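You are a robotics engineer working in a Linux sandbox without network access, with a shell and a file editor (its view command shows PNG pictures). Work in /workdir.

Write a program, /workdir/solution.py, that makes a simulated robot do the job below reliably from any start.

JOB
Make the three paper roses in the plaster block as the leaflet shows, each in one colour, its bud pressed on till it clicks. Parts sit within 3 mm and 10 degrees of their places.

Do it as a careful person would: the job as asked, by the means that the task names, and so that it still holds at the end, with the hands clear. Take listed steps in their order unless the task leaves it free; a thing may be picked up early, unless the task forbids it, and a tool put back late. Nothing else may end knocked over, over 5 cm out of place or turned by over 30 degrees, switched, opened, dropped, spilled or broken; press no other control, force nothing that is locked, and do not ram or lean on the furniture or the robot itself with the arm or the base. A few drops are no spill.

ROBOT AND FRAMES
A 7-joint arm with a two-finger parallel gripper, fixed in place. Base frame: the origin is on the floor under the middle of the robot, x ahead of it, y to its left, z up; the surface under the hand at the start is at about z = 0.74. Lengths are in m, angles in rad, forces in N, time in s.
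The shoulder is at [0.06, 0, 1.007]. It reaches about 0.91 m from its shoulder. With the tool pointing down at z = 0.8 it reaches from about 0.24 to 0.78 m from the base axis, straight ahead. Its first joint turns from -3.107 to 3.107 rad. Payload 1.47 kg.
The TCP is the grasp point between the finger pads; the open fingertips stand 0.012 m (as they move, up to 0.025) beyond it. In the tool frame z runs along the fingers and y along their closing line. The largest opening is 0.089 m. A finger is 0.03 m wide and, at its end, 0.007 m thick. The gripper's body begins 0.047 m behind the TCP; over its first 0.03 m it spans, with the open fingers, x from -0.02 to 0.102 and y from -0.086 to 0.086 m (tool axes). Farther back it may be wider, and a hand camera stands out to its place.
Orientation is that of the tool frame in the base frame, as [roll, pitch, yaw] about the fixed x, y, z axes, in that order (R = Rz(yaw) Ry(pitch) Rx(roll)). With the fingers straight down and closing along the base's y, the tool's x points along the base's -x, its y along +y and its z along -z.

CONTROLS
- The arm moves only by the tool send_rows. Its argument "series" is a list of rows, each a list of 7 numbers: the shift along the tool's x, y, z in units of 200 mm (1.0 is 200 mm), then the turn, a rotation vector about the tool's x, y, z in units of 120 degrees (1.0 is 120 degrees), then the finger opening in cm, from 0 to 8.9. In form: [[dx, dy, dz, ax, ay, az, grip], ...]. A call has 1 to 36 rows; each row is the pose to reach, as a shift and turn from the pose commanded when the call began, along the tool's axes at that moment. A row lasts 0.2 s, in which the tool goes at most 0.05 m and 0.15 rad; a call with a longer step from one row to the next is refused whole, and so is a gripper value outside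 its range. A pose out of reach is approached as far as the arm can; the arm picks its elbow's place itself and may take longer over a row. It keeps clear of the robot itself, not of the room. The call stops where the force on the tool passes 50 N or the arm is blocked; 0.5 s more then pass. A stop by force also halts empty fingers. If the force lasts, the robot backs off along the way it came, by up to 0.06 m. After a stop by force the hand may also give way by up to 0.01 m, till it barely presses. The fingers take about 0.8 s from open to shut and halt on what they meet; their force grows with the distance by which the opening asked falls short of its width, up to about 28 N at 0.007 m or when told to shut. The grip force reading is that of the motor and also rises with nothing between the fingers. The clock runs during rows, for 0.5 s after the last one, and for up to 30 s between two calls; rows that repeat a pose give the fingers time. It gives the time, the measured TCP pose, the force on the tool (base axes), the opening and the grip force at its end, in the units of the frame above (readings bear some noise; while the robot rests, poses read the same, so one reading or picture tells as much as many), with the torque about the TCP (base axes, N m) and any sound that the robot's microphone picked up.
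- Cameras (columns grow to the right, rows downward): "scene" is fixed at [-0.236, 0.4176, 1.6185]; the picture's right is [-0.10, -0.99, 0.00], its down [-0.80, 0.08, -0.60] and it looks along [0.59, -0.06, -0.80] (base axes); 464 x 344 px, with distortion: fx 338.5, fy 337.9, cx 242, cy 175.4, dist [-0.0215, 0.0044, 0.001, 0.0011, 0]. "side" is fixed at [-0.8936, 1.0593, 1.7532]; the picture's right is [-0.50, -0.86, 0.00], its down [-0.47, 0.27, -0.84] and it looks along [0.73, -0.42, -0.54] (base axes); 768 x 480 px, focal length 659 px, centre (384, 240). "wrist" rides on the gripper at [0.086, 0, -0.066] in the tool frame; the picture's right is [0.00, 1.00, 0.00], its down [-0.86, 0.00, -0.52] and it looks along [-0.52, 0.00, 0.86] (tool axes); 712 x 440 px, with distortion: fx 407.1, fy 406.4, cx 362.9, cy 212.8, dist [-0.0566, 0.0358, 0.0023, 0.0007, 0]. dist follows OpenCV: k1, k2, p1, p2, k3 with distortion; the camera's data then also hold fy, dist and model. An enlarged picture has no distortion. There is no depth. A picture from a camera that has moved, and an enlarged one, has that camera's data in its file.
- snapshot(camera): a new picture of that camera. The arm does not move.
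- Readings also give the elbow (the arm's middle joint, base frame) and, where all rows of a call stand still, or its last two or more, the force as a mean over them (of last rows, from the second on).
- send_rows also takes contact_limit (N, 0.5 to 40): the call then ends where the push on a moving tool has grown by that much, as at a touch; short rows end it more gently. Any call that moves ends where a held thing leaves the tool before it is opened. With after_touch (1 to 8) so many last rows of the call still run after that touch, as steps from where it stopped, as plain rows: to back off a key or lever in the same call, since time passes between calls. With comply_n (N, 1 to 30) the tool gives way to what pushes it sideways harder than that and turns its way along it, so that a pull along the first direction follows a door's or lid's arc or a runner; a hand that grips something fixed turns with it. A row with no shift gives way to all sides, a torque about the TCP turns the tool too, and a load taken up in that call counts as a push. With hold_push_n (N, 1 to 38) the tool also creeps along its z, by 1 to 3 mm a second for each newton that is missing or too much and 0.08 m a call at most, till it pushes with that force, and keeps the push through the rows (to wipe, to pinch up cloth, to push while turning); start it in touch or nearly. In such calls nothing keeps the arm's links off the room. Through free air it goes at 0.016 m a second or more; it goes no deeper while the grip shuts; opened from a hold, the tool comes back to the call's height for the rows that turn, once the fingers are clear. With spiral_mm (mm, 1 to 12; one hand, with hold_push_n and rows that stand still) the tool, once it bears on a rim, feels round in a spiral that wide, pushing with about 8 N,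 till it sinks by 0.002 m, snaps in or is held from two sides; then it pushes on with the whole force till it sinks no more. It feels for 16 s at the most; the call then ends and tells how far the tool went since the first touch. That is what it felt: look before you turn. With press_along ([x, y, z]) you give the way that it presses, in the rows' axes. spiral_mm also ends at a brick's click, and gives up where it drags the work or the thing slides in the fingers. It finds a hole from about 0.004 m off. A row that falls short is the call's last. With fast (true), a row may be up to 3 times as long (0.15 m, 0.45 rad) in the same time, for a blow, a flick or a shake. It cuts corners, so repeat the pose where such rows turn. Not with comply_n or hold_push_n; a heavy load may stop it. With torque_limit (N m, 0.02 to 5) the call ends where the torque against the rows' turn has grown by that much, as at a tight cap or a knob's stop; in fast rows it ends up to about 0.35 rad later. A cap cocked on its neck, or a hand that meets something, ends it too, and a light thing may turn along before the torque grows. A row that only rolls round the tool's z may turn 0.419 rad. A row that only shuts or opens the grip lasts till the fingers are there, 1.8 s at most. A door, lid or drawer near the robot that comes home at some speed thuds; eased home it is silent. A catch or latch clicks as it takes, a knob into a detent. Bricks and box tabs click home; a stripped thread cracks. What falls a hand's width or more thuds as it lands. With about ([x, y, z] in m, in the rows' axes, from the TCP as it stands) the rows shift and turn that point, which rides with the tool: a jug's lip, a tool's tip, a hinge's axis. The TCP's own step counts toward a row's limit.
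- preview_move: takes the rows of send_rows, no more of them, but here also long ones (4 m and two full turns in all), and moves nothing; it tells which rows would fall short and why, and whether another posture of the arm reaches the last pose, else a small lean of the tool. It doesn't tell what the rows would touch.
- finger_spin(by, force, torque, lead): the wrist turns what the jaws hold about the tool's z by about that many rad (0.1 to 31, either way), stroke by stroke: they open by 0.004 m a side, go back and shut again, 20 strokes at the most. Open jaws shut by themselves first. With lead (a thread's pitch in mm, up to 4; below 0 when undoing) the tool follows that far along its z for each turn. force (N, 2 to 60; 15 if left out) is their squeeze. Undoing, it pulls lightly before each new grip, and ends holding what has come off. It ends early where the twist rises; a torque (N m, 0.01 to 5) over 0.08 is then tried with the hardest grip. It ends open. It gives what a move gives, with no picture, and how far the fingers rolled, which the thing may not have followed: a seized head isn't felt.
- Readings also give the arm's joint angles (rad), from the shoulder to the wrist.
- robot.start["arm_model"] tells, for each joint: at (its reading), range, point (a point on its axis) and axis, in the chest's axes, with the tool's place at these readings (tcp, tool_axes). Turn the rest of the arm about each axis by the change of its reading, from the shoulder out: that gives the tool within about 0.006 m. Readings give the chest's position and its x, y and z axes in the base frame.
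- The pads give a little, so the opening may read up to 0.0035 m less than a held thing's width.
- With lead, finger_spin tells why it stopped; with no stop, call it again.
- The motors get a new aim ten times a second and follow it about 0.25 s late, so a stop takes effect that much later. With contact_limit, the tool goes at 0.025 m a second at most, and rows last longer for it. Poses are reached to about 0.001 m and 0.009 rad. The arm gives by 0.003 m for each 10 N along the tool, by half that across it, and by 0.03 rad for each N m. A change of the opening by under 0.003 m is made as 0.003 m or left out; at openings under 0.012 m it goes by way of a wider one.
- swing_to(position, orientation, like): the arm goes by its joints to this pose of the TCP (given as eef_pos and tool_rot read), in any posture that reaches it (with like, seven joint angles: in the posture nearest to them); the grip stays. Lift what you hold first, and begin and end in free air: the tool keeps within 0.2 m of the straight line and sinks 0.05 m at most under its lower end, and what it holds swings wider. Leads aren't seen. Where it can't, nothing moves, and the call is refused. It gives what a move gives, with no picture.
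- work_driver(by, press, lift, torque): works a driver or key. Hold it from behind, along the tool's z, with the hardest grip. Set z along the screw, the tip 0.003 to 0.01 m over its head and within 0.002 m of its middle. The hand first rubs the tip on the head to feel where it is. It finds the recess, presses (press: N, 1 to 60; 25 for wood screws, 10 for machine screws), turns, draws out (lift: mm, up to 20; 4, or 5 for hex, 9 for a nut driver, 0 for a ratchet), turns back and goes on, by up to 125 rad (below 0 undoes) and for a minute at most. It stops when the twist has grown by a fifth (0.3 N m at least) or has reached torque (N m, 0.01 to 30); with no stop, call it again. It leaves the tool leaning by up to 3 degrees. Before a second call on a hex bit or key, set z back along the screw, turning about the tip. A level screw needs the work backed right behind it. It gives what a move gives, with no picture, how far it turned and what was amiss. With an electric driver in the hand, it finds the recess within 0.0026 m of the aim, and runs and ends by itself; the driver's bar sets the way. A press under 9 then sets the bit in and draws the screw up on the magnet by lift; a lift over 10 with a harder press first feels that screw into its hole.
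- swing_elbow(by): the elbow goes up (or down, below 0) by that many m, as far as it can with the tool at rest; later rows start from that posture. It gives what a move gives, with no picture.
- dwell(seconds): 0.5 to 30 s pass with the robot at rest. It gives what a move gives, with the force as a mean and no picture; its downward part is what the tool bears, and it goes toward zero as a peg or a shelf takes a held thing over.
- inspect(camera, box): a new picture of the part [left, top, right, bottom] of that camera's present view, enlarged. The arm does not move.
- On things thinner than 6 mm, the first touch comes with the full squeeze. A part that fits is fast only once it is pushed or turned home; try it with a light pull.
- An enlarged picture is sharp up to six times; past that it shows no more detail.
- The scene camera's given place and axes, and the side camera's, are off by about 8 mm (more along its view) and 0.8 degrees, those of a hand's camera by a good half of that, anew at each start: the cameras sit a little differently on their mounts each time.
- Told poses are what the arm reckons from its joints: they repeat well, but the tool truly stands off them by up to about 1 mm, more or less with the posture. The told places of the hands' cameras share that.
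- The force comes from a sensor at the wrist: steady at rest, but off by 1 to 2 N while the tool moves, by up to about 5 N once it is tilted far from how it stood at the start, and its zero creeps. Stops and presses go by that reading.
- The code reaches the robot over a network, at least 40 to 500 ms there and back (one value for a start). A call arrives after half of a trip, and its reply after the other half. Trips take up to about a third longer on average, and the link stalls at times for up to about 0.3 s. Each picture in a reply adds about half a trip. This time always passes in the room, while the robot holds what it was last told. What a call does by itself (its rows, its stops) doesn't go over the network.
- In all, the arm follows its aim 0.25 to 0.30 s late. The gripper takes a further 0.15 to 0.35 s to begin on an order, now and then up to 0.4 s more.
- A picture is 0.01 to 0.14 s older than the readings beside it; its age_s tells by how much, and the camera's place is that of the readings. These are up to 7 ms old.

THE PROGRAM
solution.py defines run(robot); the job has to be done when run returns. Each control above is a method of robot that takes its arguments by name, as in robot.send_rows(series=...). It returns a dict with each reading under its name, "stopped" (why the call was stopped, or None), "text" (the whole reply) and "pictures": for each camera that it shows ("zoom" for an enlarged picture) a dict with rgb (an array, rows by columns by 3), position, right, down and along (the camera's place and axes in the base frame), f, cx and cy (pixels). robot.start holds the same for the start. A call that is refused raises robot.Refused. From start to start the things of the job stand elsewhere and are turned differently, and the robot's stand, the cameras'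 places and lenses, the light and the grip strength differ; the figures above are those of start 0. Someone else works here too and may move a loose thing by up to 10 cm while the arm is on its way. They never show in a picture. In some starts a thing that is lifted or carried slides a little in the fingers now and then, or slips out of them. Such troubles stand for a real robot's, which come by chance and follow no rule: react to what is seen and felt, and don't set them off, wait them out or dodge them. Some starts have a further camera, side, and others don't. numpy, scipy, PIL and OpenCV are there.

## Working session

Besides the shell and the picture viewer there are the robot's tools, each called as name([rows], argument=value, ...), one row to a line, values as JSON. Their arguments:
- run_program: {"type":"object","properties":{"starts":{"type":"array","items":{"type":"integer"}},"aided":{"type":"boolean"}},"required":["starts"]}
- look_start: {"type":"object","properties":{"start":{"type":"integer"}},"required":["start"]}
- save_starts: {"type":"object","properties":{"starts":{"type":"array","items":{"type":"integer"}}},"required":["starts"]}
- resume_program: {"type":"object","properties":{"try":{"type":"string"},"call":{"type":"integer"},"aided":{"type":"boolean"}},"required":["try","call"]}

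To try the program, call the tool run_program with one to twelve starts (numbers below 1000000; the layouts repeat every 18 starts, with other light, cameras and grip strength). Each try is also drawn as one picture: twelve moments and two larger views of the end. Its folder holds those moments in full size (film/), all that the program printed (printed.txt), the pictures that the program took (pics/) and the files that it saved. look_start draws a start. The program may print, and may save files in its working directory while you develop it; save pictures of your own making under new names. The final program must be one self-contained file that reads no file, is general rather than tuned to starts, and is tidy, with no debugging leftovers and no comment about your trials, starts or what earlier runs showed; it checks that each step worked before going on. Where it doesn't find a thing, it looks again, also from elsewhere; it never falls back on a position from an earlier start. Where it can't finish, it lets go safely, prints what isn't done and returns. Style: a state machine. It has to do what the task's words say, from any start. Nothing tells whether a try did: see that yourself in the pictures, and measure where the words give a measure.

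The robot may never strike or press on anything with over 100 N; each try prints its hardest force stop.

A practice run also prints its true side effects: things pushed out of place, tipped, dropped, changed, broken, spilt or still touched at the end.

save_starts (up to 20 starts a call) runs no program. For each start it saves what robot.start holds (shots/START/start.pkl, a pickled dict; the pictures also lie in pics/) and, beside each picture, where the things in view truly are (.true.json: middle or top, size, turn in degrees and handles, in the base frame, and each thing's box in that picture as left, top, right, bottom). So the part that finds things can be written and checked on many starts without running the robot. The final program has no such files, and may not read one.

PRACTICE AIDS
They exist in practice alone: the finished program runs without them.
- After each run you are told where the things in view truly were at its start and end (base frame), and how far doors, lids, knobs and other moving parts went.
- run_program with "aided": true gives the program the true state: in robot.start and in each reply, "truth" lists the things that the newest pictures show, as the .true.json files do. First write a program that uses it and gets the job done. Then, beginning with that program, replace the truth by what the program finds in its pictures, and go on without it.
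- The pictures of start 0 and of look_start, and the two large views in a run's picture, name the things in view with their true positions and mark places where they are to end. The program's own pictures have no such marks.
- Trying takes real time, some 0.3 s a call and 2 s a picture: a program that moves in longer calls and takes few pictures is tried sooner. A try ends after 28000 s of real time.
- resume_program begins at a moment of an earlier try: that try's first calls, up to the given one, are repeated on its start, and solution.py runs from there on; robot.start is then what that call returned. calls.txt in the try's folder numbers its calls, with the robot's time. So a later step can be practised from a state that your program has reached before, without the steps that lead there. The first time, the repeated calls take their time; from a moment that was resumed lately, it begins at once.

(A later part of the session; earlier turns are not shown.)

```bash
cd /workdir && cat src/g_motion.py src/f_bench.py
```

```text
# ---------------------------------------------------------------- moving about

class Pilot:
    """Takes the hand from place to place without touching anything."""

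    MARGIN = 25.0

    def __init__(self, arm, eye, bench):
        self.arm, self.kin, self.eye, self.bench = arm, arm.kin, eye, bench
        self.load = None

    def forearm_gap(self, obstacles, joints):
        points = self.kin.forward(joints)[1]
        return np.min(cdist(np.linspace(points[3], points[5], 6), obstacles[:, :3]) - obstacles[:, 3]) - 60

    def gap(self, obstacles, tool, joints):
        """The least gap between the things and the hand or the forearm."""
        return min(self.forearm_gap(obstacles, joints),
                   self.bench.clearance(obstacles, tool, self.arm.opening, self.load))

    def roomy(self, obstacles, tool, margin):
        """Whether the arm can stand at a pose with this gap."""
        return any(self.gap(obstacles, tool, joints) >= margin for joints in self.kin.postures(tool))

    def reaches(self, obstacles, tool):
        return any(self.forearm_gap(obstacles, joints) > 10 for joints in self.kin.postures(tool))

    def line(self, obstacles, start, goal, joints, widening=0.0):
        """Joint angles after a straight move, or None unless the gap keeps up with that at its ends."""
        length = start.distance(goal) + 150 * start.angle(goal)
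        shares, gaps = np.linspace(0, 1, int(length / 15) + 2), []
        for share in shares:
            tool = start.toward(goal, share)
            joints = self.kin.solve(tool, joints) if share else joints
            if joints is None:
                return None
            gaps.append(self.gap(obstacles, tool, joints))
        needed = np.minimum(gaps[0] + widening * length * shares, gaps[-1] + widening * length * (1 - shares))
        return joints if np.all(gaps > np.minimum(needed, self.MARGIN) - 2) else None

    def arc_is_free(self, obstacles, first, last):
        postures = np.linspace(first, last, int(abs(last - first).max() / 0.06) + 2)
        margin = min(self.MARGIN, self.forearm_gap(obstacles, first) - 3, self.forearm_gap(obstacles, last) - 3)
        return all(self.bench.clearance(obstacles, self.kin.forward(q)[0], self.arm.opening, self.load) > self.MARGIN
                   and self.forearm_gap(obstacles, q) > margin for q in postures)

    def exit(self, obstacles, tool, joints, height):
        """A pose, with its joint angles, that lifts the hand in a straight line to a height over the table."""
        points = np.r_[corners(finger_boxes(self.arm.opening)).reshape(-1, 3), corners(BODY_BOXES).reshape(-1, 3)]
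        points = points if self.load is None else np.r_[points, self.load]
        rise = max(0.0, self.bench.table + height - tool(points)[:, 2].min())
        if rise == 0:
            return tool, joints
        ways = sorted(compass(8), key=lambda way: way @ heading(self.kin.azimuth(tool.p)))
        for aside in [0 * Z] + [slope * way for slope in (0.3, 0.7, 1.3) for way in ways]:
            above = tool.shifted(rise * (Z + aside))
            reached = self.line(obstacles, tool, above, joints)
            if reached is not None:
                return above, reached
        return None

    def routes(self, obstacles, goal):
        """Free ways up, over by the joints and down: the poses at both ends of the arc, and its last posture."""
        postures = self.kin.postures(goal)
        for heights in ((90, 90), (90, 190), (190, 90), (190, 190), (260, 260), (330, 260), (260, 330), (330, 330),
                        (420, 420)):
            out = self.exit(obstacles, self.arm.aim, self.arm.joints, heights[0])
            for joints in postures if out else ():
                over = self.exit(obstacles, goal, joints, heights[1])
                if over and self.arc_is_free(obstacles, out[1], over[1]):
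                    yield out[0], *over

    def travel(self, goal, without=None):
        """Goes straight to a near pose, else by a route, which is checked anew from each posture on the way."""
        arm, obstacles, refusals = self.arm, self.bench.obstacles(without), 0
        if (arm.aim.distance(goal) < 250 and arm.aim.angle(goal) < 1
                and self.line(obstacles, arm.aim, goal, arm.joints, 0.2) is not None):
            return self.slide(goal)
        for _ in range(25):
            route = next(itertools.islice(self.routes(obstacles, goal), refusals // 2, None), None)
            if route is None:
                break
            out, over, joints = route
            pieces = int(abs(joints - arm.joints).max() / (0.5 if refusals % 2 else 1.3)) + 1
            posture = arm.joints + (joints - arm.joints) / pieces
            if arm.aim.distance(out) > 3:
                self.slide(out)
            elif not arm.swing(over if pieces == 1 else self.kin.forward(posture)[0], posture):
                refusals += 1
            elif pieces == 1:
                return self.slide(goal)
        raise Setback("there is no free way")

    def slide(self, goal, step=35.0):
        if self.arm.aim.distance(goal) + 100 * self.arm.aim.angle(goal) > 0.2:
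            self.follow([(goal, step)])

    def follow(self, legs):
        if not self.arm.follow(legs, rest=1):
            raise Setback(self.arm.reply["stopped"] or "the arm did not get there")

    def look_at(self, point, radius, slant=0.0):
        """Two close pictures of a point from above, past the roses, a hand's width apart; none if there is no room."""
        def shade(pair):
            return sum(self.bench.shade(tool(self.eye.mount.p), point) for tool in pair) // 12

        obstacles, out = self.bench.obstacles(), self.kin.azimuth(point)
        attitudes = [hand_axes(out + side * DEG, NADIR - slant + pitch * DEG)
                     for pitch in (0, 12, -15, -30, 25) for side in (0, 45, -45, 90, -90, 130, -130)]
        pairs = [[self.eye.facing(point, axes, distance, (aside, -25)) for aside in (55, -55)]
                 for distance in (250, 300, 360) for axes in attitudes]
        for pair in sorted(pairs, key=shade):
            if all(self.roomy(obstacles, tool, self.MARGIN + 5) for tool in pair):
                return [self.picture(tool, point, radius) for tool in sorted(pair, key=self.arm.aim.distance)]
        return []

    def lift(self, upright, without):
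        """Takes the load straight up; unless it must stay upright, backward where something is in the way."""
        def room(way):
            return min(self.bench.clearance(obstacles, tool.shifted(share * way), self.arm.opening, self.load)
                       for share in (0.4, 0.7, 1))

        tool, obstacles = self.arm.aim, self.bench.obstacles(without)
        up, back = 55 * Z, 10 * Z - 55 * tool.axis
        if upright or room(up) > min(3, room(back)):
            self.follow([(tool.shifted(15 * Z), 5), (tool.shifted(up), 20)])
        else:
            self.follow([(tool.shifted(7 * Z), 4), (tool.shifted(back), 12)])

    def picture(self, tool, point, radius):
        self.travel(tool)
        return self.eye.close(point, radius, self.load)

    def peeks(self, tool, point, radius):
        """Poses near one of the tool, in its attitude, that show a point from its left and its right."""
        obstacles, found = self.bench.obstacles(), []
        back = -unit((tool.R[:, 0] + tool.axis) * [1, 1, 0])
        for side in (1, -1, 0):
            for aside, up, behind in ((30, 30, 30), (30, 40, 40), (30, 60, 15), (30, 80, 0), (45, 10, 60),
                                      (35, 5, 90), (50, 30, 60), (30, 15, 115), (50, 60, 60)):
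                pose = tool.shifted(up * Z + behind * back + side * aside * tool.R[:, 1])
                if (len(found) < 2 and self.eye.sees(pose, point, radius, self.load)
                        and self.roomy(obstacles, pose, 8)):
                    found.append(pose)
                    break
        return sorted(found, key=self.arm.aim.distance)
# ---------------------------------------------------------------- what is known of the bench

Part = namedtuple("Part", "shape colour pose")


def balls(points, radius):
    points = np.reshape(points, (-1, 3))
    return np.column_stack([points, np.broadcast_to(radius, len(points))])


ROBOT_BODY = np.r_[balls(lattice(35, (-125, -125), (180, 180), (740, 1500)), 35),
                   balls(lattice(35, (60, 60), (0, 0), (740, 1010)), 70)]
BLOCK_BOX = np.array([((-119, 119), (-30, 30), (-50, 0))], float)
BLOCK_EDGES = np.concatenate([BLOCK.points] + [lattice(5, (x, x), (y, y), (-50, 0))
                                               for x in (-118, 118) for y in (-29, 29)])


class Bench:
    """The places of the things, and the room that they leave for the hand. Obstacles are balls."""

    def __init__(self, block):
        self.block = block
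        self.table = block.p[2] - BLOCK_SIZE[2]
        self.leaflet = None
        self.spots = []
        self.roses = [[], [], []]
        self.mosaic, self.mats, self.free = None, None, None

    def update(self, views):
        """Maps the mats and the loose parts anew."""
        self.leaflet = find_leaflet(views, self.block, self.table) or self.leaflet
        self.blank(views, self.table)
        self.mosaic = bench_mosaic(views, 2.0)
        mat = np.uint8(self.mosaic.shares(self.table + MAT_THICKNESS)[MAT] > 0.7)
        self.free = cv2.morphologyEx(mat, cv2.MORPH_OPEN, disc(3))
        count, labels, stats, _ = cv2.connectedComponentsWithStats(self.free)
        self.mats = np.zeros_like(mat)
        for k in range(1, count):
            frame = cv2.minAreaRect(cv2.findNonZero(np.uint8(labels == k)))
            if stats[k, cv2.CC_STAT_AREA] > max(0.6 * np.prod(frame[1]), 8000):
                cv2.fillConvexPoly(self.mats, np.int32(np.rint(cv2.boxPoints(frame))), 1)
        self.mats = 2 * (cv2.distanceTransform(self.mats, cv2.DIST_L2, 5)
                         - cv2.distanceTransform(1 - self.mats, cv2.DIST_L2, 5))
        stems = [found.pose for found in find_standing_stems(self.mosaic, self.table)]
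        for view in views:
            leaves = view.outline_mask(stem.p + lattice(70, (-25, 25), (-25, 25), (45, 75)) for stem in stems)
            view.classes[leaves & (view.classes == GREEN)] = HIDDEN
        self.spots = [Spot(GREEN, stem(STEM.middle), 30.0, True) for stem in stems]
        self.spots += self.loose_spots(self.mosaic)
        score, middle, _ = find_green_line(self.mosaic, self.table)
        if score > 0.5:
            self.spots.append(Spot(GREEN, middle, 6.0, False))

    def forget(self, spot, points):
        """Drops a spot, and those of its colour that lie on a part given by its points."""
        self.spots = [other for other in self.spots if other is not spot and not (
            other.colour == spot.colour and cdist([other.middle[:2]], points[:, :2]).min() < 6)]

    def blank(self, views, height):
        """Takes the block and the leaflet out of the views' classes, and covers the roses as seen over a height."""
        bodies = [part.pose(body) for rose in self.roses for part in rose for body in part.shape.bodies]
        bodies = [np.concatenate(body + lattice(5, *[(-2.5, 2.5)] * 3)[:, None])
                  for body in bodies if body[:, 2].max() > height + 12]
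        known = [self.block(lattice(300, (-121, 121), (-32, 32), (-50, 2)))]
        if self.leaflet:
            known.append(self.leaflet(lattice(500, (-214, 214), (-4, 345), (0, 0))))
            known.append(self.leaflet.p + lattice(500, (-214, 214), (0, 190), (0, 0))
                         @ (self.leaflet.R @ turn(-X * LEAFLET_SLOPE)).T)
        for view in views:
            classes, top = view.behind(bodies).classes, view.outline_mask([self.block(BLOCK.points)])
            classes[view.outline_mask(known) & ~top] = HIDDEN
            classes[top & (classes != HIDDEN) & view.eye.palette.is_white(view.rgb)] = PLASTER

    def loose_spots(self, mosaic):
        """The patches of the parts' colours on the table and on the block."""
        return ([spot for spot in find_spots(mosaic, self.table + 18, (HIDDEN, PLASTER))
                 if self.off_block(spot.middle) > 3]
                + [spot for spot in find_spots(mosaic, self.block.p[2] + 12, (HIDDEN,))
                   if self.off_block(spot.middle) < 10])

    def off_block(self, point):
        """How far a point lies beside the block; below 0 over it."""
        return np.max(abs(self.block.local(point)[:2]) - BLOCK_SIZE[:2] / 2)

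    def shade(self, eye, point):
        """How deeply the roses' heads cut into the sight of a part that lies lower."""
        heads = [rose[0].pose((COLLAR + 15) * Z) - point for rose in self.roses if len(rose) > 1]
        return sum(max(0.0, 55 - np.linalg.norm(np.cross(head, unit(eye - point)))) for head in heads if head[2] > 50)

    def on_mat(self, points):
        """How far points lie within the edge of a mat; below 0 outside."""
        index = np.rint((np.asarray(points)[..., :2] - self.mosaic.low) / self.mosaic.cell)
        index = np.clip(index, 0, np.array(self.mosaic.shape) - 1).astype(int)
        return self.mats[index[..., 0], index[..., 1]]

    def floor(self, points):
        return self.table + MAT_THICKNESS * (self.on_mat(points) > -2)

    def free_places(self, shoulder, radius):
        """A few places on the mats with room for a part, within easy reach."""
        cells = self.mosaic.places()
        room = cv2.distanceTransform(self.free, cv2.DIST_L2, 5) * self.mosaic.cell
        for spot in self.spots:
            room = np.minimum(room, np.linalg.norm(cells - spot.middle[:2], axis=2) - spot.radius)
        reach = np.linalg.norm(cells - shoulder[:2], axis=2)
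        score = np.where(room > radius + 8, np.minimum(room, radius + 35) - 0.15 * abs(reach - 520), -np.inf)
        places = []
        while len(places) < 5 and score.max() > -np.inf:
            place = cells[np.unravel_index(score.argmax(), score.shape)]
            places.append(np.r_[place, self.table + MAT_THICKNESS])
            score[np.linalg.norm(cells - place, axis=2) < 60] = -np.inf
        return places

    def follow_block(self, views):
        """Takes the block, with its roses, to another place if the views show it better there."""
        def refine(pose):
            prior = Prior(pose, np.eye(3), [8, 8, 0.1, 1e-4, 1e-4, 0.1])
            return fit(BLOCK, None, facing_views(views, pose.p, 4), pose, (*COARSE, 1.5), prior)

        rough = find_block(views, self.block.p[2])
        if rough:
            change = wrap(rough.spin - self.block.spin, np.pi)
            here, there = refine(self.block), refine(Pose(rough.p, turn(Z * change) @ self.block.R))
            best = max(here, there, key=merit).pose
            if best.distance(self.block) + 80 * best.angle(self.block) > 2.5:
                self.move_block(best)

    def follow_stems(self, views):
        """Turns the fitted stems in the map as far as their leaves show them to be turned."""
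        heads = [part.pose(part.shape.skin) for rose in self.roses for part in rose[1:]]
        for rose in filter(None, self.roses):
            pose = rose[0].pose
            found = recognise_stem([view.behind(heads) for view in facing_views(views, pose(STEM.middle), 3)],
                                   [pose.R @ turn(Z * spin * DEG) for spin in range(-90, 91, 10)],
                                   pose([COLLAR / 2 * Z]), [1, 1, 1, 0.02, 0.02, 0.5])
            if found.detail > 0.55:
                rose[0] = rose[0]._replace(pose=Pose(pose.p, turn(Z * found.pose.spin)))

    def move_block(self, block):
        change = block * self.block.inverse()
        self.roses = [[part._replace(pose=change * part.pose) for part in rose] for rose in self.roses]
        self.block = block

    def obstacles(self, without=None):
        """All that is known to stand on the table, but for one part and the low things round it."""
        found = [ROBOT_BODY, balls(self.block(BLOCK_EDGES), 1)]
        if self.leaflet:
            found.append(balls(self.leaflet(lattice(14, (-210, 210), (0, 335), (0, 0))), 9))
        found += [balls(part.pose(part.shape.skin), 0.3) for rose in self.roses for part in rose]
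        field = without.shape.field if without else 0
        for spot in self.spots:
            gap = np.linalg.norm((spot.middle - without.pose(without.shape.middle))[:2]) if without else np.inf
            if spot.standing and gap > 15:
                found.append(balls(spot.middle + np.outer([-55, -10, 25, 45, 63], Z), [16, 36, 12, 12, 12]))
            elif not spot.standing and gap > field and self.on_mat(spot.middle) > -200:
                found.append(balls(spot.middle - 4 * Z, max(spot.radius, 11) + 6))
        return np.concatenate(found)

    def clutter(self, views, part, loose):
        """Pins, pegs, sockets and, if asked, the loose parts that close views show round a part, as short posts."""
        middle, found = part.pose(part.shape.middle), []
        places = local_mosaic(views, middle, part.shape.field + 4, 1.0).places()
        for height, rises in ((11, (-1, 3)), (18, (0, 7))):
            cells = np.insert(places, 2, self.table + height, axis=2)
            foreign, bare = np.zeros((2, *cells.shape[:2]), bool)
            for view in views:
                pixels = view.project(cells)
                own = np.uint8(view.outline_mask(part.pose(body) for body in part.shape.bodies))
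                own = cv2.dilate(own, disc(1.7 * view.scale(middle)))
                classes = np.where(view.sample(own, pixels), HIDDEN, view.sample(view.classes, pixels))
                wood = self.on_mat(view.on_plane(pixels, self.table + MAT_THICKNESS)) > 7
                thing = np.isin(classes, COLOURS) & loose | (classes == WOOD) & wood
                foreign |= thing
                bare |= ~thing & ~np.isin(classes, (HIDDEN, PLASTER))
            posts = cv2.morphologyEx(np.uint8(foreign & ~bare), cv2.MORPH_OPEN, np.ones((3, 3))) > 0
            found += [cells[::3, ::3][posts[::3, ::3]] + rise * Z for rise in rises]
        return balls(np.concatenate(found), 3)

    def gaps(self, obstacles, tool, opening, load=None):
        """The gaps from the hand, with its load (points in the tool frame), to the floor and to the things."""
        boxes = np.r_[finger_boxes(opening), BODY_BOXES]
        ends = tool(corners(boxes).reshape(-1, 3))
        if load is not None:
            boxes = np.r_[boxes, [np.column_stack([load.min(axis=0), load.max(axis=0)])]]
            ends = np.r_[ends, tool(load)]
        points = tool.local(obstacles[:, :3])
        near = cv2.inRange(points[:, None], boxes[..., 0].min(axis=0) - 60, boxes[..., 1].max(axis=0) + 60)[:, 0] > 0
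        gaps = box_distance(points[near], boxes) - obstacles[near, 3]
        floor = min(np.min(ends[:, 2] - self.floor(ends)), box_distance(self.block.local(ends), BLOCK_BOX).min())
        return floor, np.min(gaps, initial=45.0)

    def clearance(self, obstacles, tool, opening, load=None):
        return min(self.gaps(obstacles, tool, opening, load))

    def settled(self, shape, pose):
        """A pose lifted as far as it would sink into the floor."""
        skin = pose(shape.skin)
        floor = self.table + MAT_THICKNESS * (self.on_mat(skin) > 4)
        return pose.shifted(max(0.0, np.max(floor - skin[:, 2])) * Z)
```

```bash
cd /workdir && cat src/a_core.py; cat dev_run.py
```

```text
"""Builds the three paper roses of the leaflet in the plaster block.

The program is a state machine (class Job). It maps the bench with the hand camera, calibrates that
camera on the block's holes, and then takes the leaflet's steps in order. For each part it fits an
edge model to close pictures, plans a free grasp, measures the part in the fingers and its target,
lowers it under a force guard and looks at the result. Lengths are in mm, angles in rad.
"""
import itertools
import re
from collections import namedtuple
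from contextlib import suppress
from functools import cached_property

import cv2
import numpy as np
from scipy.optimize import least_squares
from scipy.spatial.distance import cdist
from scipy.spatial.transform import Rotation

X, Y, Z = np.eye(3)
DEG = np.pi / 180


class Setback(Exception):
    """A step did not go as planned."""


class Slip(Setback):
    """The part is gone from the fingers, or sits in them in an unknown way."""


# ---------------------------------------------------------------- geometry

def unit(v):
    v = np.asarray(v, float)
    return v / np.maximum(np.linalg.norm(v, axis=-1, keepdims=True), 1e-12)


def turn(vector):
    """Rotation matrix of a rotation vector."""
    return cv2.Rodrigues(np.asarray(vector, float))[0]


def turn_vector(R):
    return Rotation.from_matrix(R).as_rotvec()


def heading(angle):
    return np.array([np.cos(angle), np.sin(angle), 0.0])


def compass(count):
    """So many level directions, evenly spread."""
    return np.array([heading(2 * np.pi * k / count) for k in range(count)])


def lattice(spacing, *spans):
    """Points that fill a box, at most so far apart."""
    ticks = [np.linspace(low, high, int(np.ceil((high - low) / spacing)) + 1) for low, high in spans]
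    return np.array(list(itertools.product(*ticks)))


def wrap(angle, period=2 * np.pi):
    return (angle + period / 2) % period - period / 2


def lean(axis):
    """The smallest rotation that takes z to this axis."""
    axis = unit(axis)
    side = np.cross(Z, axis)
    return turn((unit(side) if side.any() else X) * np.arccos(np.clip(axis[2], -1, 1)))


class Pose:
    """A rigid placement: position p and axes R."""

    def __init__(self, p, R=np.eye(3)):
        self.p, self.R = np.array(p, float), np.array(R, float)

    def __mul__(self, other):
        return Pose(self.p + self.R @ other.p, self.R @ other.R)

    def __call__(self, points):
        return np.asarray(points, float) @ self.R.T + self.p

    def inverse(self):
        return Pose(-self.p @ self.R, self.R.T)

    def local(self, points):
        return (np.asarray(points, float) - self.p) @ self.R

    def shifted(self, by):
        return Pose(self.p + by, self.R)

    def toward(self, other, share):
        return Pose(self.p + share * (other.p - self.p), self.R @ turn(share * turn_vector(self.R.T @ other.R)))

    def distance(self, other):
        return np.linalg.norm(other.p - self.p)

    def angle(self, other):
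        return np.arccos(np.clip((np.trace(self.R.T @ other.R) - 1) / 2, -1, 1))

    @property
    def axis(self):
        return self.R[:, 2]

    @property
    def tilt(self):
        return np.arccos(np.clip(self.R[2, 2], -1, 1))

    @property
    def spin(self):
        """Turn about the own axis, counted from the frame that has only been leaned."""
        x = lean(self.axis).T @ self.R[:, 0]
        return np.arctan2(x[1], x[0])


def hand_axes(camera_side, pitch=0.0):
    """Tool pointing down with its camera toward a heading; pitch swings the fingers that way too."""
    x = heading(camera_side)
    return np.column_stack([x, np.cross(-Z, x), -Z]) @ turn(Y * pitch)


# ---------------------------------------------------------------- the arm

OPEN = 88.0


def finger_reach(opening):
    """How far the fingertips stand beyond the TCP; the linkage draws them back as they open."""
    return np.sqrt(55.0 ** 2 - ((opening - 19.0) / 2) ** 2) - 29.7


def finger_boxes(opening):
    """The fingers and their linkage as boxes in the tool frame: [box, axis, (low, high)]."""
    half, tip = opening / 2, finger_reach(opening)
    boxes = np.array([((-15, 15), (half, half + 7), (tip - 16, tip)),
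                      ((-15, 15), (half, half + 17), (tip - 50, tip - 15)),
                      ((-16, 16), (half, half + 42), (tip - 75, tip - 31))])
    return np.r_[boxes, np.sort(boxes * [[1], [-1], [1]])]


BODY_BOXES = np.array([((-22, 22), (-45, 45), (-80, -47)), ((-40, 40), (-45, 45), (-150, -70)),
                       ((-68, -35), (-28, 28), (-150, -80)), ((62, 114), (-24, 24), (-110, -47)),
                       ((30, 90), (-10, 10), (-150, -70)), ((-50, 50), (-50, 50), (-310, -140))], float)


def corners(boxes):
    return boxes[:, np.arange(3), list(itertools.product((0, 1), repeat=3))]


def box_distance(points, boxes):
    """Signed distance of each point from the nearest box."""
    middle, half = np.float32([boxes.mean(axis=2).T, np.ptp(boxes, axis=2).T / 2])[..., None]
    beyond = abs(np.ascontiguousarray(points.T, np.float32)[:, None] - middle) - half
    return np.min(np.sqrt(np.sum(np.maximum(beyond, 0) ** 2, axis=0)) + np.minimum(beyond.max(axis=0), 0), axis=0)


class Kinematics:
    """Forward and inverse kinematics from the robot's own arm model."""

    def __init__(self, start):
        model = start["arm_model"]
        chest = Pose(np.array(start["chest position"]) * 1000, np.array(start["chest axes"]).T)
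        self.rest = np.array(model["at"])
        self.low, self.high = np.array(model["range"]).T
        self.low[5] = -1.05  # bent further this way, the hand comes too near the forearm
        self.points = chest(np.array(model["point"]) * 1000)
        self.axes = unit(np.array(model["axis"]) @ chest.R.T)
        axes = Rotation.from_matrix(chest.R @ np.array(model["tool_axes"]).T).as_matrix()
        self.tool = Pose(chest(np.array(model["tcp"]) * 1000), axes)
        self.shoulder = self.points[1]

    def forward(self, q):
        """Tool pose, and a point and the direction of each joint's axis."""
        R, p = np.eye(3), np.zeros(3)
        points, axes = np.empty((7, 3)), np.empty((7, 3))
        for i in range(7):
            points[i], axes[i] = R @ self.points[i] + p, R @ self.axes[i]
            R = R @ turn(self.axes[i] * (q[i] - self.rest[i]))
            p = points[i] - R @ self.points[i]
        return Pose(p, R) * self.tool, points, axes

    def azimuth(self, p):
        return np.arctan2(p[1] - self.shoulder[1], p[0] - self.shoulder[0])

    def radius(self, p):
        return np.hypot(*(p - self.shoulder)[:2])

    def solve(self, goal, seed, spare=0.0):
        """Joint angles near the seed that reach the goal, if asked with room to spare; else None."""
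        q, damping = np.array(seed, float), np.diag([40, 40, 1e9 if spare else 400, 40, 40, 40, 40])
        for _ in range(30):
            tool, points, axes = self.forward(q)
            miss = np.r_[goal.p - tool.p, 300 * turn_vector(goal.R @ tool.R.T)]
            if np.linalg.norm(miss) < 0.3:
                stretch = np.linalg.norm(points[5] - self.shoulder)
                roomy = np.all((q > self.low + 0.15 * spare) & (q < self.high - 0.15 * spare))
                return q if roomy and 215 + 25 * spare < stretch < 646 - 8 * spare else None
            J = np.vstack([np.cross(axes, tool.p - points).T, 300 * axes.T])
            step = np.linalg.solve(J.T @ J + damping, J.T @ miss)
            q += step * min(1.0, 0.5 / abs(step).max())
        return None

    def postures(self, goal):
        """The elbow-up postures that reach the goal, the least twisted one first."""
        found = []
        for side in (1, -1):
            wrist = goal.p - 246 * goal.axis
            out = heading(self.azimuth(wrist))
            forearm = unit(out - 0.5 * Z)
            across = unit(forearm - (forearm @ goal.axis) * goal.axis) * side
            wrist = wrist - 76 * across
            if np.linalg.norm(wrist - self.shoulder) > 680:
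                continue
            normal = np.cross(Z, out)
            bend_axis = unit(np.cross(forearm, goal.axis)) * side
            q5 = np.arctan2(np.cross(normal, bend_axis) @ forearm, normal @ bend_axis)
            q6 = side * np.arccos(np.clip(forearm @ goal.axis, -1, 1))
            q7 = np.arctan2(-across @ goal.R[:, 1], across @ goal.R[:, 0])
            stretch = np.clip(np.linalg.norm(wrist - self.shoulder), 200, 640)
            bend = np.pi - np.arccos((298 ** 2 + 351 ** 2 - stretch ** 2) / (2 * 298 * 351)) + 0.4
            q = self.solve(goal, [self.azimuth(wrist), 1.4 - 0.65 * bend, 0, bend, q5, q6, q7], spare=1.0)
            if q is not None and q[3] > 0.6 and abs(q[4]) < 2.3:
                found.append(q)
        return sorted(found, key=lambda q: abs(q[4]))


class Arm:
    """Sends motions and keeps track of the pose that the robot was last told."""

    def __init__(self, robot):
        self.robot = robot
        self.kin = Kinematics(robot.start)
        self.reply = robot.start
        self.aim = self.pose
        self.grip = min(self.opening, OPEN)
        self.clicked = False

    @property
    def pose(self):
        axes = Rotation.from_euler("xyz", self.reply["tool_rot"]).as_matrix()
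        return Pose(np.array(self.reply["eef_pos"]) * 1000, axes)

    @property
    def joints(self):
        return np.array(self.reply["joint angles"])

    @property
    def opening(self):
        return self.reply["grip_width"] * 1000

    @property
    def pinches(self):
        """Whether something keeps the fingers from the opening asked."""
        return self.opening > self.grip + 1.5

    @property
    def force(self):
        return np.array(self.reply["ft_force"])

    def move(self, goal, step=35.0, rest=0):
        """Straight move through free air, in steps of so many mm per row. True if it got there."""
        return self.follow([(goal, step)], rest)

    def follow(self, legs, rest=0):
        """Straight moves, each given by its goal and step, in one call."""
        self._send(legs, rest)
        return not (self._resync() or self.reply["stopped"])

    def feel(self, goal, step, limit):
        """Straight move that ends where the push has grown by the limit (N). True if it ran to its end."""
        self._send([(goal, step)], 0, contact_limit=limit)
        return not self.reply["stopped"]

    def _send(self, legs, rest, **guard):
        poses = [self.aim]
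        for goal, step in legs:
            start = poses[-1]
            count = int(np.clip(np.ceil(max(start.distance(goal) / step, start.angle(goal) / 0.12)), 1, 36 - rest))
            poses += [start.toward(goal, k / count) for k in range(1, count + 1)]
        rows = [[*self.aim.local(pose.p) / 200, *turn_vector(self.aim.R.T @ pose.R) / (120 * DEG), self.grip / 10]
                for pose in poses[1:] + poses[-1:] * rest]
        self.reply = self.robot.send_rows(series=[[float(v) for v in row] for row in rows], **guard)
        self.clicked |= bool(re.search("heard.*(snap|click)", self.reply["text"]))
        start, self.aim = self.aim, poses[-1]
        if self.reply["stopped"]:
            way = self.aim.p - start.p
            self.aim = start.toward(self.aim, np.clip((self.pose.p - start.p) @ way / max(way @ way, 1e-6), 0, 1))

    def swing(self, goal, joints):
        """Move by the joints to a pose in a chosen posture. False if the robot finds no way."""
        angles = Rotation.from_matrix(goal.R).as_euler("xyz")
        try:
            self.reply = self.robot.swing_to(position=(goal.p / 1000).tolist(), orientation=angles.tolist(),
                                             like=[float(v) for v in joints])
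        except self.robot.Refused:
            return False
        self.aim = goal
        self._resync()
        if self.reply["stopped"]:
            raise Setback(self.reply["stopped"])
        return True

        self.grip = float(np.clip(opening, 0, OPEN))
        self._send([(self.aim, 1)], 1)

    def pinch(self, width):
        """Shuts the fingers on a thing of about this width, asking only a few mm less than they find."""
        self.set_grip(width - 4.5)
        while self.opening < self.grip + 2.8 and self.grip > max(0.0, width - 9):
            self.set_grip(self.grip - 3.2)

    def _resync(self):
        """Adopts the measured pose where the arm has clearly not followed its aim."""
        pose = self.pose
        missed = pose.distance(self.aim) > 3 or pose.angle(self.aim) > 0.03
        if missed:
            self.aim = pose
        return missed
import pickle,time,traceback,os,sys
np.set_printoptions(precision=2,suppress=True,linewidth=200)
DEV=dict(stop=None,resume=None,loud=False)
LOG=open('log.txt','w'); STORE=[]; CK={}
def log(*a,loud=False):
    print(*a,file=LOG); LOG.flush()
    if loud or DEV['loud']: print(*a)
def ps(p): return f'{p.p} tilt {p.tilt/DEG:.1f} spin {p.spin/DEG:.1f}'
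class Spy:
    def __init__(s,r): s.r=r; s.last_truth=s.q=None; s.start=r.start; s.Refused=r.Refused; s.n=0; s.truth={}; s.clock=0
    def __getattr__(s,name):
        f=getattr(s.r,name)
        def call(**kw):
            s.n+=1
            try: r=f(**kw)
            except s.Refused as e: s.n-=1; log('   REFUSED',s.n,name,e,*([np.array(kw['like']),np.array(kw['position'])*1000,'from',s.q] if 'like' in kw else [])); raise
            s.clock=r.get('clock',s.clock); s.q=np.array(r['joint angles']) if 'joint angles' in r else s.q
            for t in r.get('truth',[]): s.truth[t['name']+str(np.round(t['centre'],2))]=t
            s.last_truth=r.get('truth') or getattr(s,'last_truth',None)
            if name in('send_rows','swing_to'):
                ex={k:v for k,v in kw.items() if k not in('series','position','orientation','like')}
                snd=[l for l in r['text'].split('\n') if any(w in l.lower() for w in('sound','click','thud','heard'))]
                log(f'   {s.n} {name[:5]} {len(kw.get("series",[]))} {ex or ""} p',np.array(r['eef_pos'])*1000,'w %.1f/%.0f'%(r['grip_width']*1000,r['grasp_force']),'F',np.array(r['ft_force']),r['stopped'] or '',snd or '',*(['q',np.array(r['joint angles']),'want',np.array(kw['like']),np.array(kw['position'])*1000] if name=='swing_to' else []))
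            return r
        return call
def _store(f):
    def g(s,*a,**k):
        v=f(s,*a,**k); v.index=len(STORE); spy=s.arm.robot
        STORE.append(dict(png=cv2.imencode('.jpg',v.rgb,[1,97,cv2.IMWRITE_JPEG_SAMPLING_FACTOR,cv2.IMWRITE_JPEG_SAMPLING_FACTOR_444])[1],f=v.f,c=v.centre,p=v.tool.p,R=v.tool.R,screens=list(v.screens),call=spy.n,state=DEV.get('state'),fits=[],truth=getattr(spy,'last_truth',None)))
        log(f'   {spy.n} picture #{v.index}')
        return v
    return g
Eye.wide=_store(Eye.wide); Eye.close=_store(Eye.close)
_fit,_depth=fit,[0]
def _note(name,shape,views,r,start=None):
    log(f'   {name} {shape.name} #{[getattr(v,"index",None) for v in views]} sup {r.support:.2f} det {r.detail:.2f} n {r.count}',ps(r.pose),'' if start is None else f'moved {r.pose(shape.middle)-start(shape.middle)} {r.pose.angle(start)/DEG:.1f}deg')
    for v in views:
        if hasattr(v,'index'): STORE[v.index]['fits'].append((shape.name,r.pose.p,r.pose.R,r.support,r.detail))
def fit(shape,colour,views,pose,*a,**k):
    r=_fit(shape,colour,views,pose,*a,**k)
    if not _depth[0]: _note('fit',shape,views,r,pose)
    return r
def _quiet(f,note=None):
    def g(*a,**k):
        _depth[0]+=1
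        try: r=f(*a,**k)
        finally: _depth[0]-=1
        if note and not _depth[0]: note(a,r)
        return r
    return g
recognise=_quiet(recognise,lambda a,r:_note('recognise',a[0],a[2],r))
recognise_standing=_quiet(recognise_standing,lambda a,r:_note('standing',STEM,a[0],r))
Bench.follow_stems=_quiet(Bench.follow_stems,lambda a,r:log('   stems turned',[round(wrap(x[0].pose.spin-a[0].block.spin)/DEG) for x in a[0].roses if x]))
seek=_quiet(seek,lambda a,r:_note('seek',a[0],a[2],r,a[3]))
recognise_lying=_quiet(recognise_lying,lambda a,r:_note('lying',STEM,a[0],r))
recognise_held=_quiet(recognise_held,lambda a,r:_note('held',a[0],[a[1]],r,a[2]))
Bench.update=_quiet(Bench.update,lambda a,r:log('   spots',[(s.colour,*np.int32(s.middle[:2]).tolist(),round(s.radius),'S'*s.standing) for s in a[0].spots]))
SHAPES={s.name:s for s in (STEM,*LAYERS)}
import zlib
_ZC={}
def _z(a):
    b=zlib.compress(pickle.dumps(a)); return _ZC.setdefault(b,b)
def _u(b): return pickle.loads(zlib.decompress(b)) if isinstance(b,bytes) else b
def checkpoint(j):
    b=j.bench; P=lambda p:p and (p.p,p.R)
    return dict(v2=1,call=j.arm.robot.n,left=len(j.steps),mount=P(j.eye.mount),mat=j.eye.palette.mat,block=P(b.block),table=b.table,leaflet=P(b.leaflet),spots=[tuple(s) for s in b.spots],
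      roses=[[(p.shape.name,p.colour,P(p.pose)) for p in r] for r in b.roses],mats=_z(b.mats.astype(np.float16)),free=_z(b.free),aim=P(j.arm.aim),grip=j.arm.grip)
def restore(j,c):
    P=lambda p:p and Pose(*p)
    j.steps=STEPS[-c['left']-(0 if c.get('v2') else 3):]; j.eye.mount=P(c['mount']); j.eye.palette=Palette.__new__(Palette); j.eye.palette.mat=c['mat']; j.eye.palette.known=True
    b=j.bench=Bench(P(c['block'])); b.table=c['table']; b.leaflet=P(c['leaflet']); b.spots=[Spot(*s) for s in c['spots']]
    b.roses=[[Part(SHAPES[n],co,P(p)) for n,co,p in r] for r in c['roses']]; b.mats=_u(c['mats']).astype(np.float32); b.free=_u(c['free']); b.mosaic=bench_mosaic([],2.0)
    if not c.get('v2'):
        for r in b.roses:
            if r:
                by=(r[3+(len(r)>4)].pose.p-r[0].pose.p)*[1,1,0]; r[:]=[p._replace(pose=Pose([*(r[0].pose.p+by)[:2],p.pose.p[2]],p.pose.R)) for p in r]
    j.arm.aim=P(c['aim']); j.arm.grip=c['grip']; j.pilot=Pilot(j.arm,j.eye,b)
class Stop(BaseException): pass
def SI(j): return STEPS.index(j.steps[0]) if j.steps else 21
def _state(name):
    f=getattr(Job,name)
    def g(j):
        st=j.steps[0] if j.steps else None
        DEV['state']=f'{SI(j)}:{name}'
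        if name=='begin' and j.setbacks==0 and not j.tried:
            CK.setdefault(SI(j),checkpoint(j))
            if DEV['stop'] is not None and SI(j)>=DEV['stop']: raise Stop()
        if name!='begin': log(f'{DEV["state"]} {st and st.shape and st.shape.name} {st and st.rose} call {j.arm.robot.n} t {j.arm.robot.clock:.0f} real {time.time()-T0:.0f}')
        try: return f(j)
        except Exception as e:
            if not isinstance(e,Setback): log(traceback.format_exc()[-900:],loud=True)
            log(f'SETBACK {DEV["state"]} {st and st.shape and st.shape.name} call {j.arm.robot.n}: {str(e)[:110]}',loud=not DEV.get('quiet')); raise
    setattr(Job,name,g)
for _n in 'begin review straighten survey calibrate locate grasp align insert release press verify recover finish give_up set_down shove twist go_back'.split():
    if hasattr(Job,_n): _state(_n)
def _tell(name,show):
    f=getattr(Job,name)
    def g(j,*a,**k):
        t=time.process_time(); r=f(j,*a,**k); log(f'   {name} ({time.process_time()-t:.1f}s)',show(j,r)); return r
    setattr(Job,name,g)
_tell('choose_grasp',lambda j,r:r[0] and f'{"" if r[0].family else "makeshift "}cost {r[0].cost:.1f} open {r[1]:.0f} in part: {ps(r[0].pose)} tool {ps(j.part.pose*r[0].pose)}')
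_tell('bring',lambda j,r:f'err {j.arm.pose.p-j.arm.aim.p} part err {(j.arm.pose*j.held).p-(j.arm.aim*j.held).p} at {(j.arm.pose*j.held).p} seat {j.placing.pose.p} cost {j.placing.cost:.1f} x {j.arm.aim.R[:,0]} z {j.arm.aim.axis}')
_tell('measure_held',lambda j,r:f'held {j.held.p} axis {j.held.axis}')
def run(robot):
    global T0; T0=time.time()
    spy=Spy(robot); saved=None
    if DEV['resume']:
        saved=pickle.load(open(f'/workdir/runs/{DEV["resume"][0]}/ck.pkl','rb'))
        spy.start={**saved['start'],**{k:v for k,v in robot.start.items() if k!='pictures'}}; spy.start['pictures']=saved['start']['pictures']
    job=Job(spy)
    if saved:
        c=saved['ck'][DEV['resume'][1]]; restore(job,c); spy.n=c['call']; job.survey_=job.survey; 
        first=[len(DEV['resume'])<3]
        if not first[0]: job.arm.aim=job.arm.pose; job.arm.grip=job.arm.opening; job.setbacks=1; spy.n=DEV['resume'][2]
        def survey():
            if first[0]: first[0]=False; return job.begin
            return job.survey_()
        job.survey=survey
    try: job.run()
    except Stop: pass
    except Exception: log(traceback.format_exc()[-1500:],loud=True)
    log(f'END left {len(job.steps)} calls {spy.n} pictures {len(STORE)} t {spy.clock:.0f} real {time.time()-T0:.0f} cpu {time.process_time():.0f}',loud=True)
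    st={k:v for k,v in spy.start.items() if k!='pictures'}; st['pictures']={'wrist':job.eye.lens}
    pickle.dump(dict(start=st,ck=CK),open('ck.pkl','wb'))
    pickle.dump(dict(views=STORE,mount=(job.eye.mount.p,job.eye.mount.R),mat=job.eye.palette and job.eye.palette.mat),open('store.pkl','wb'))
```

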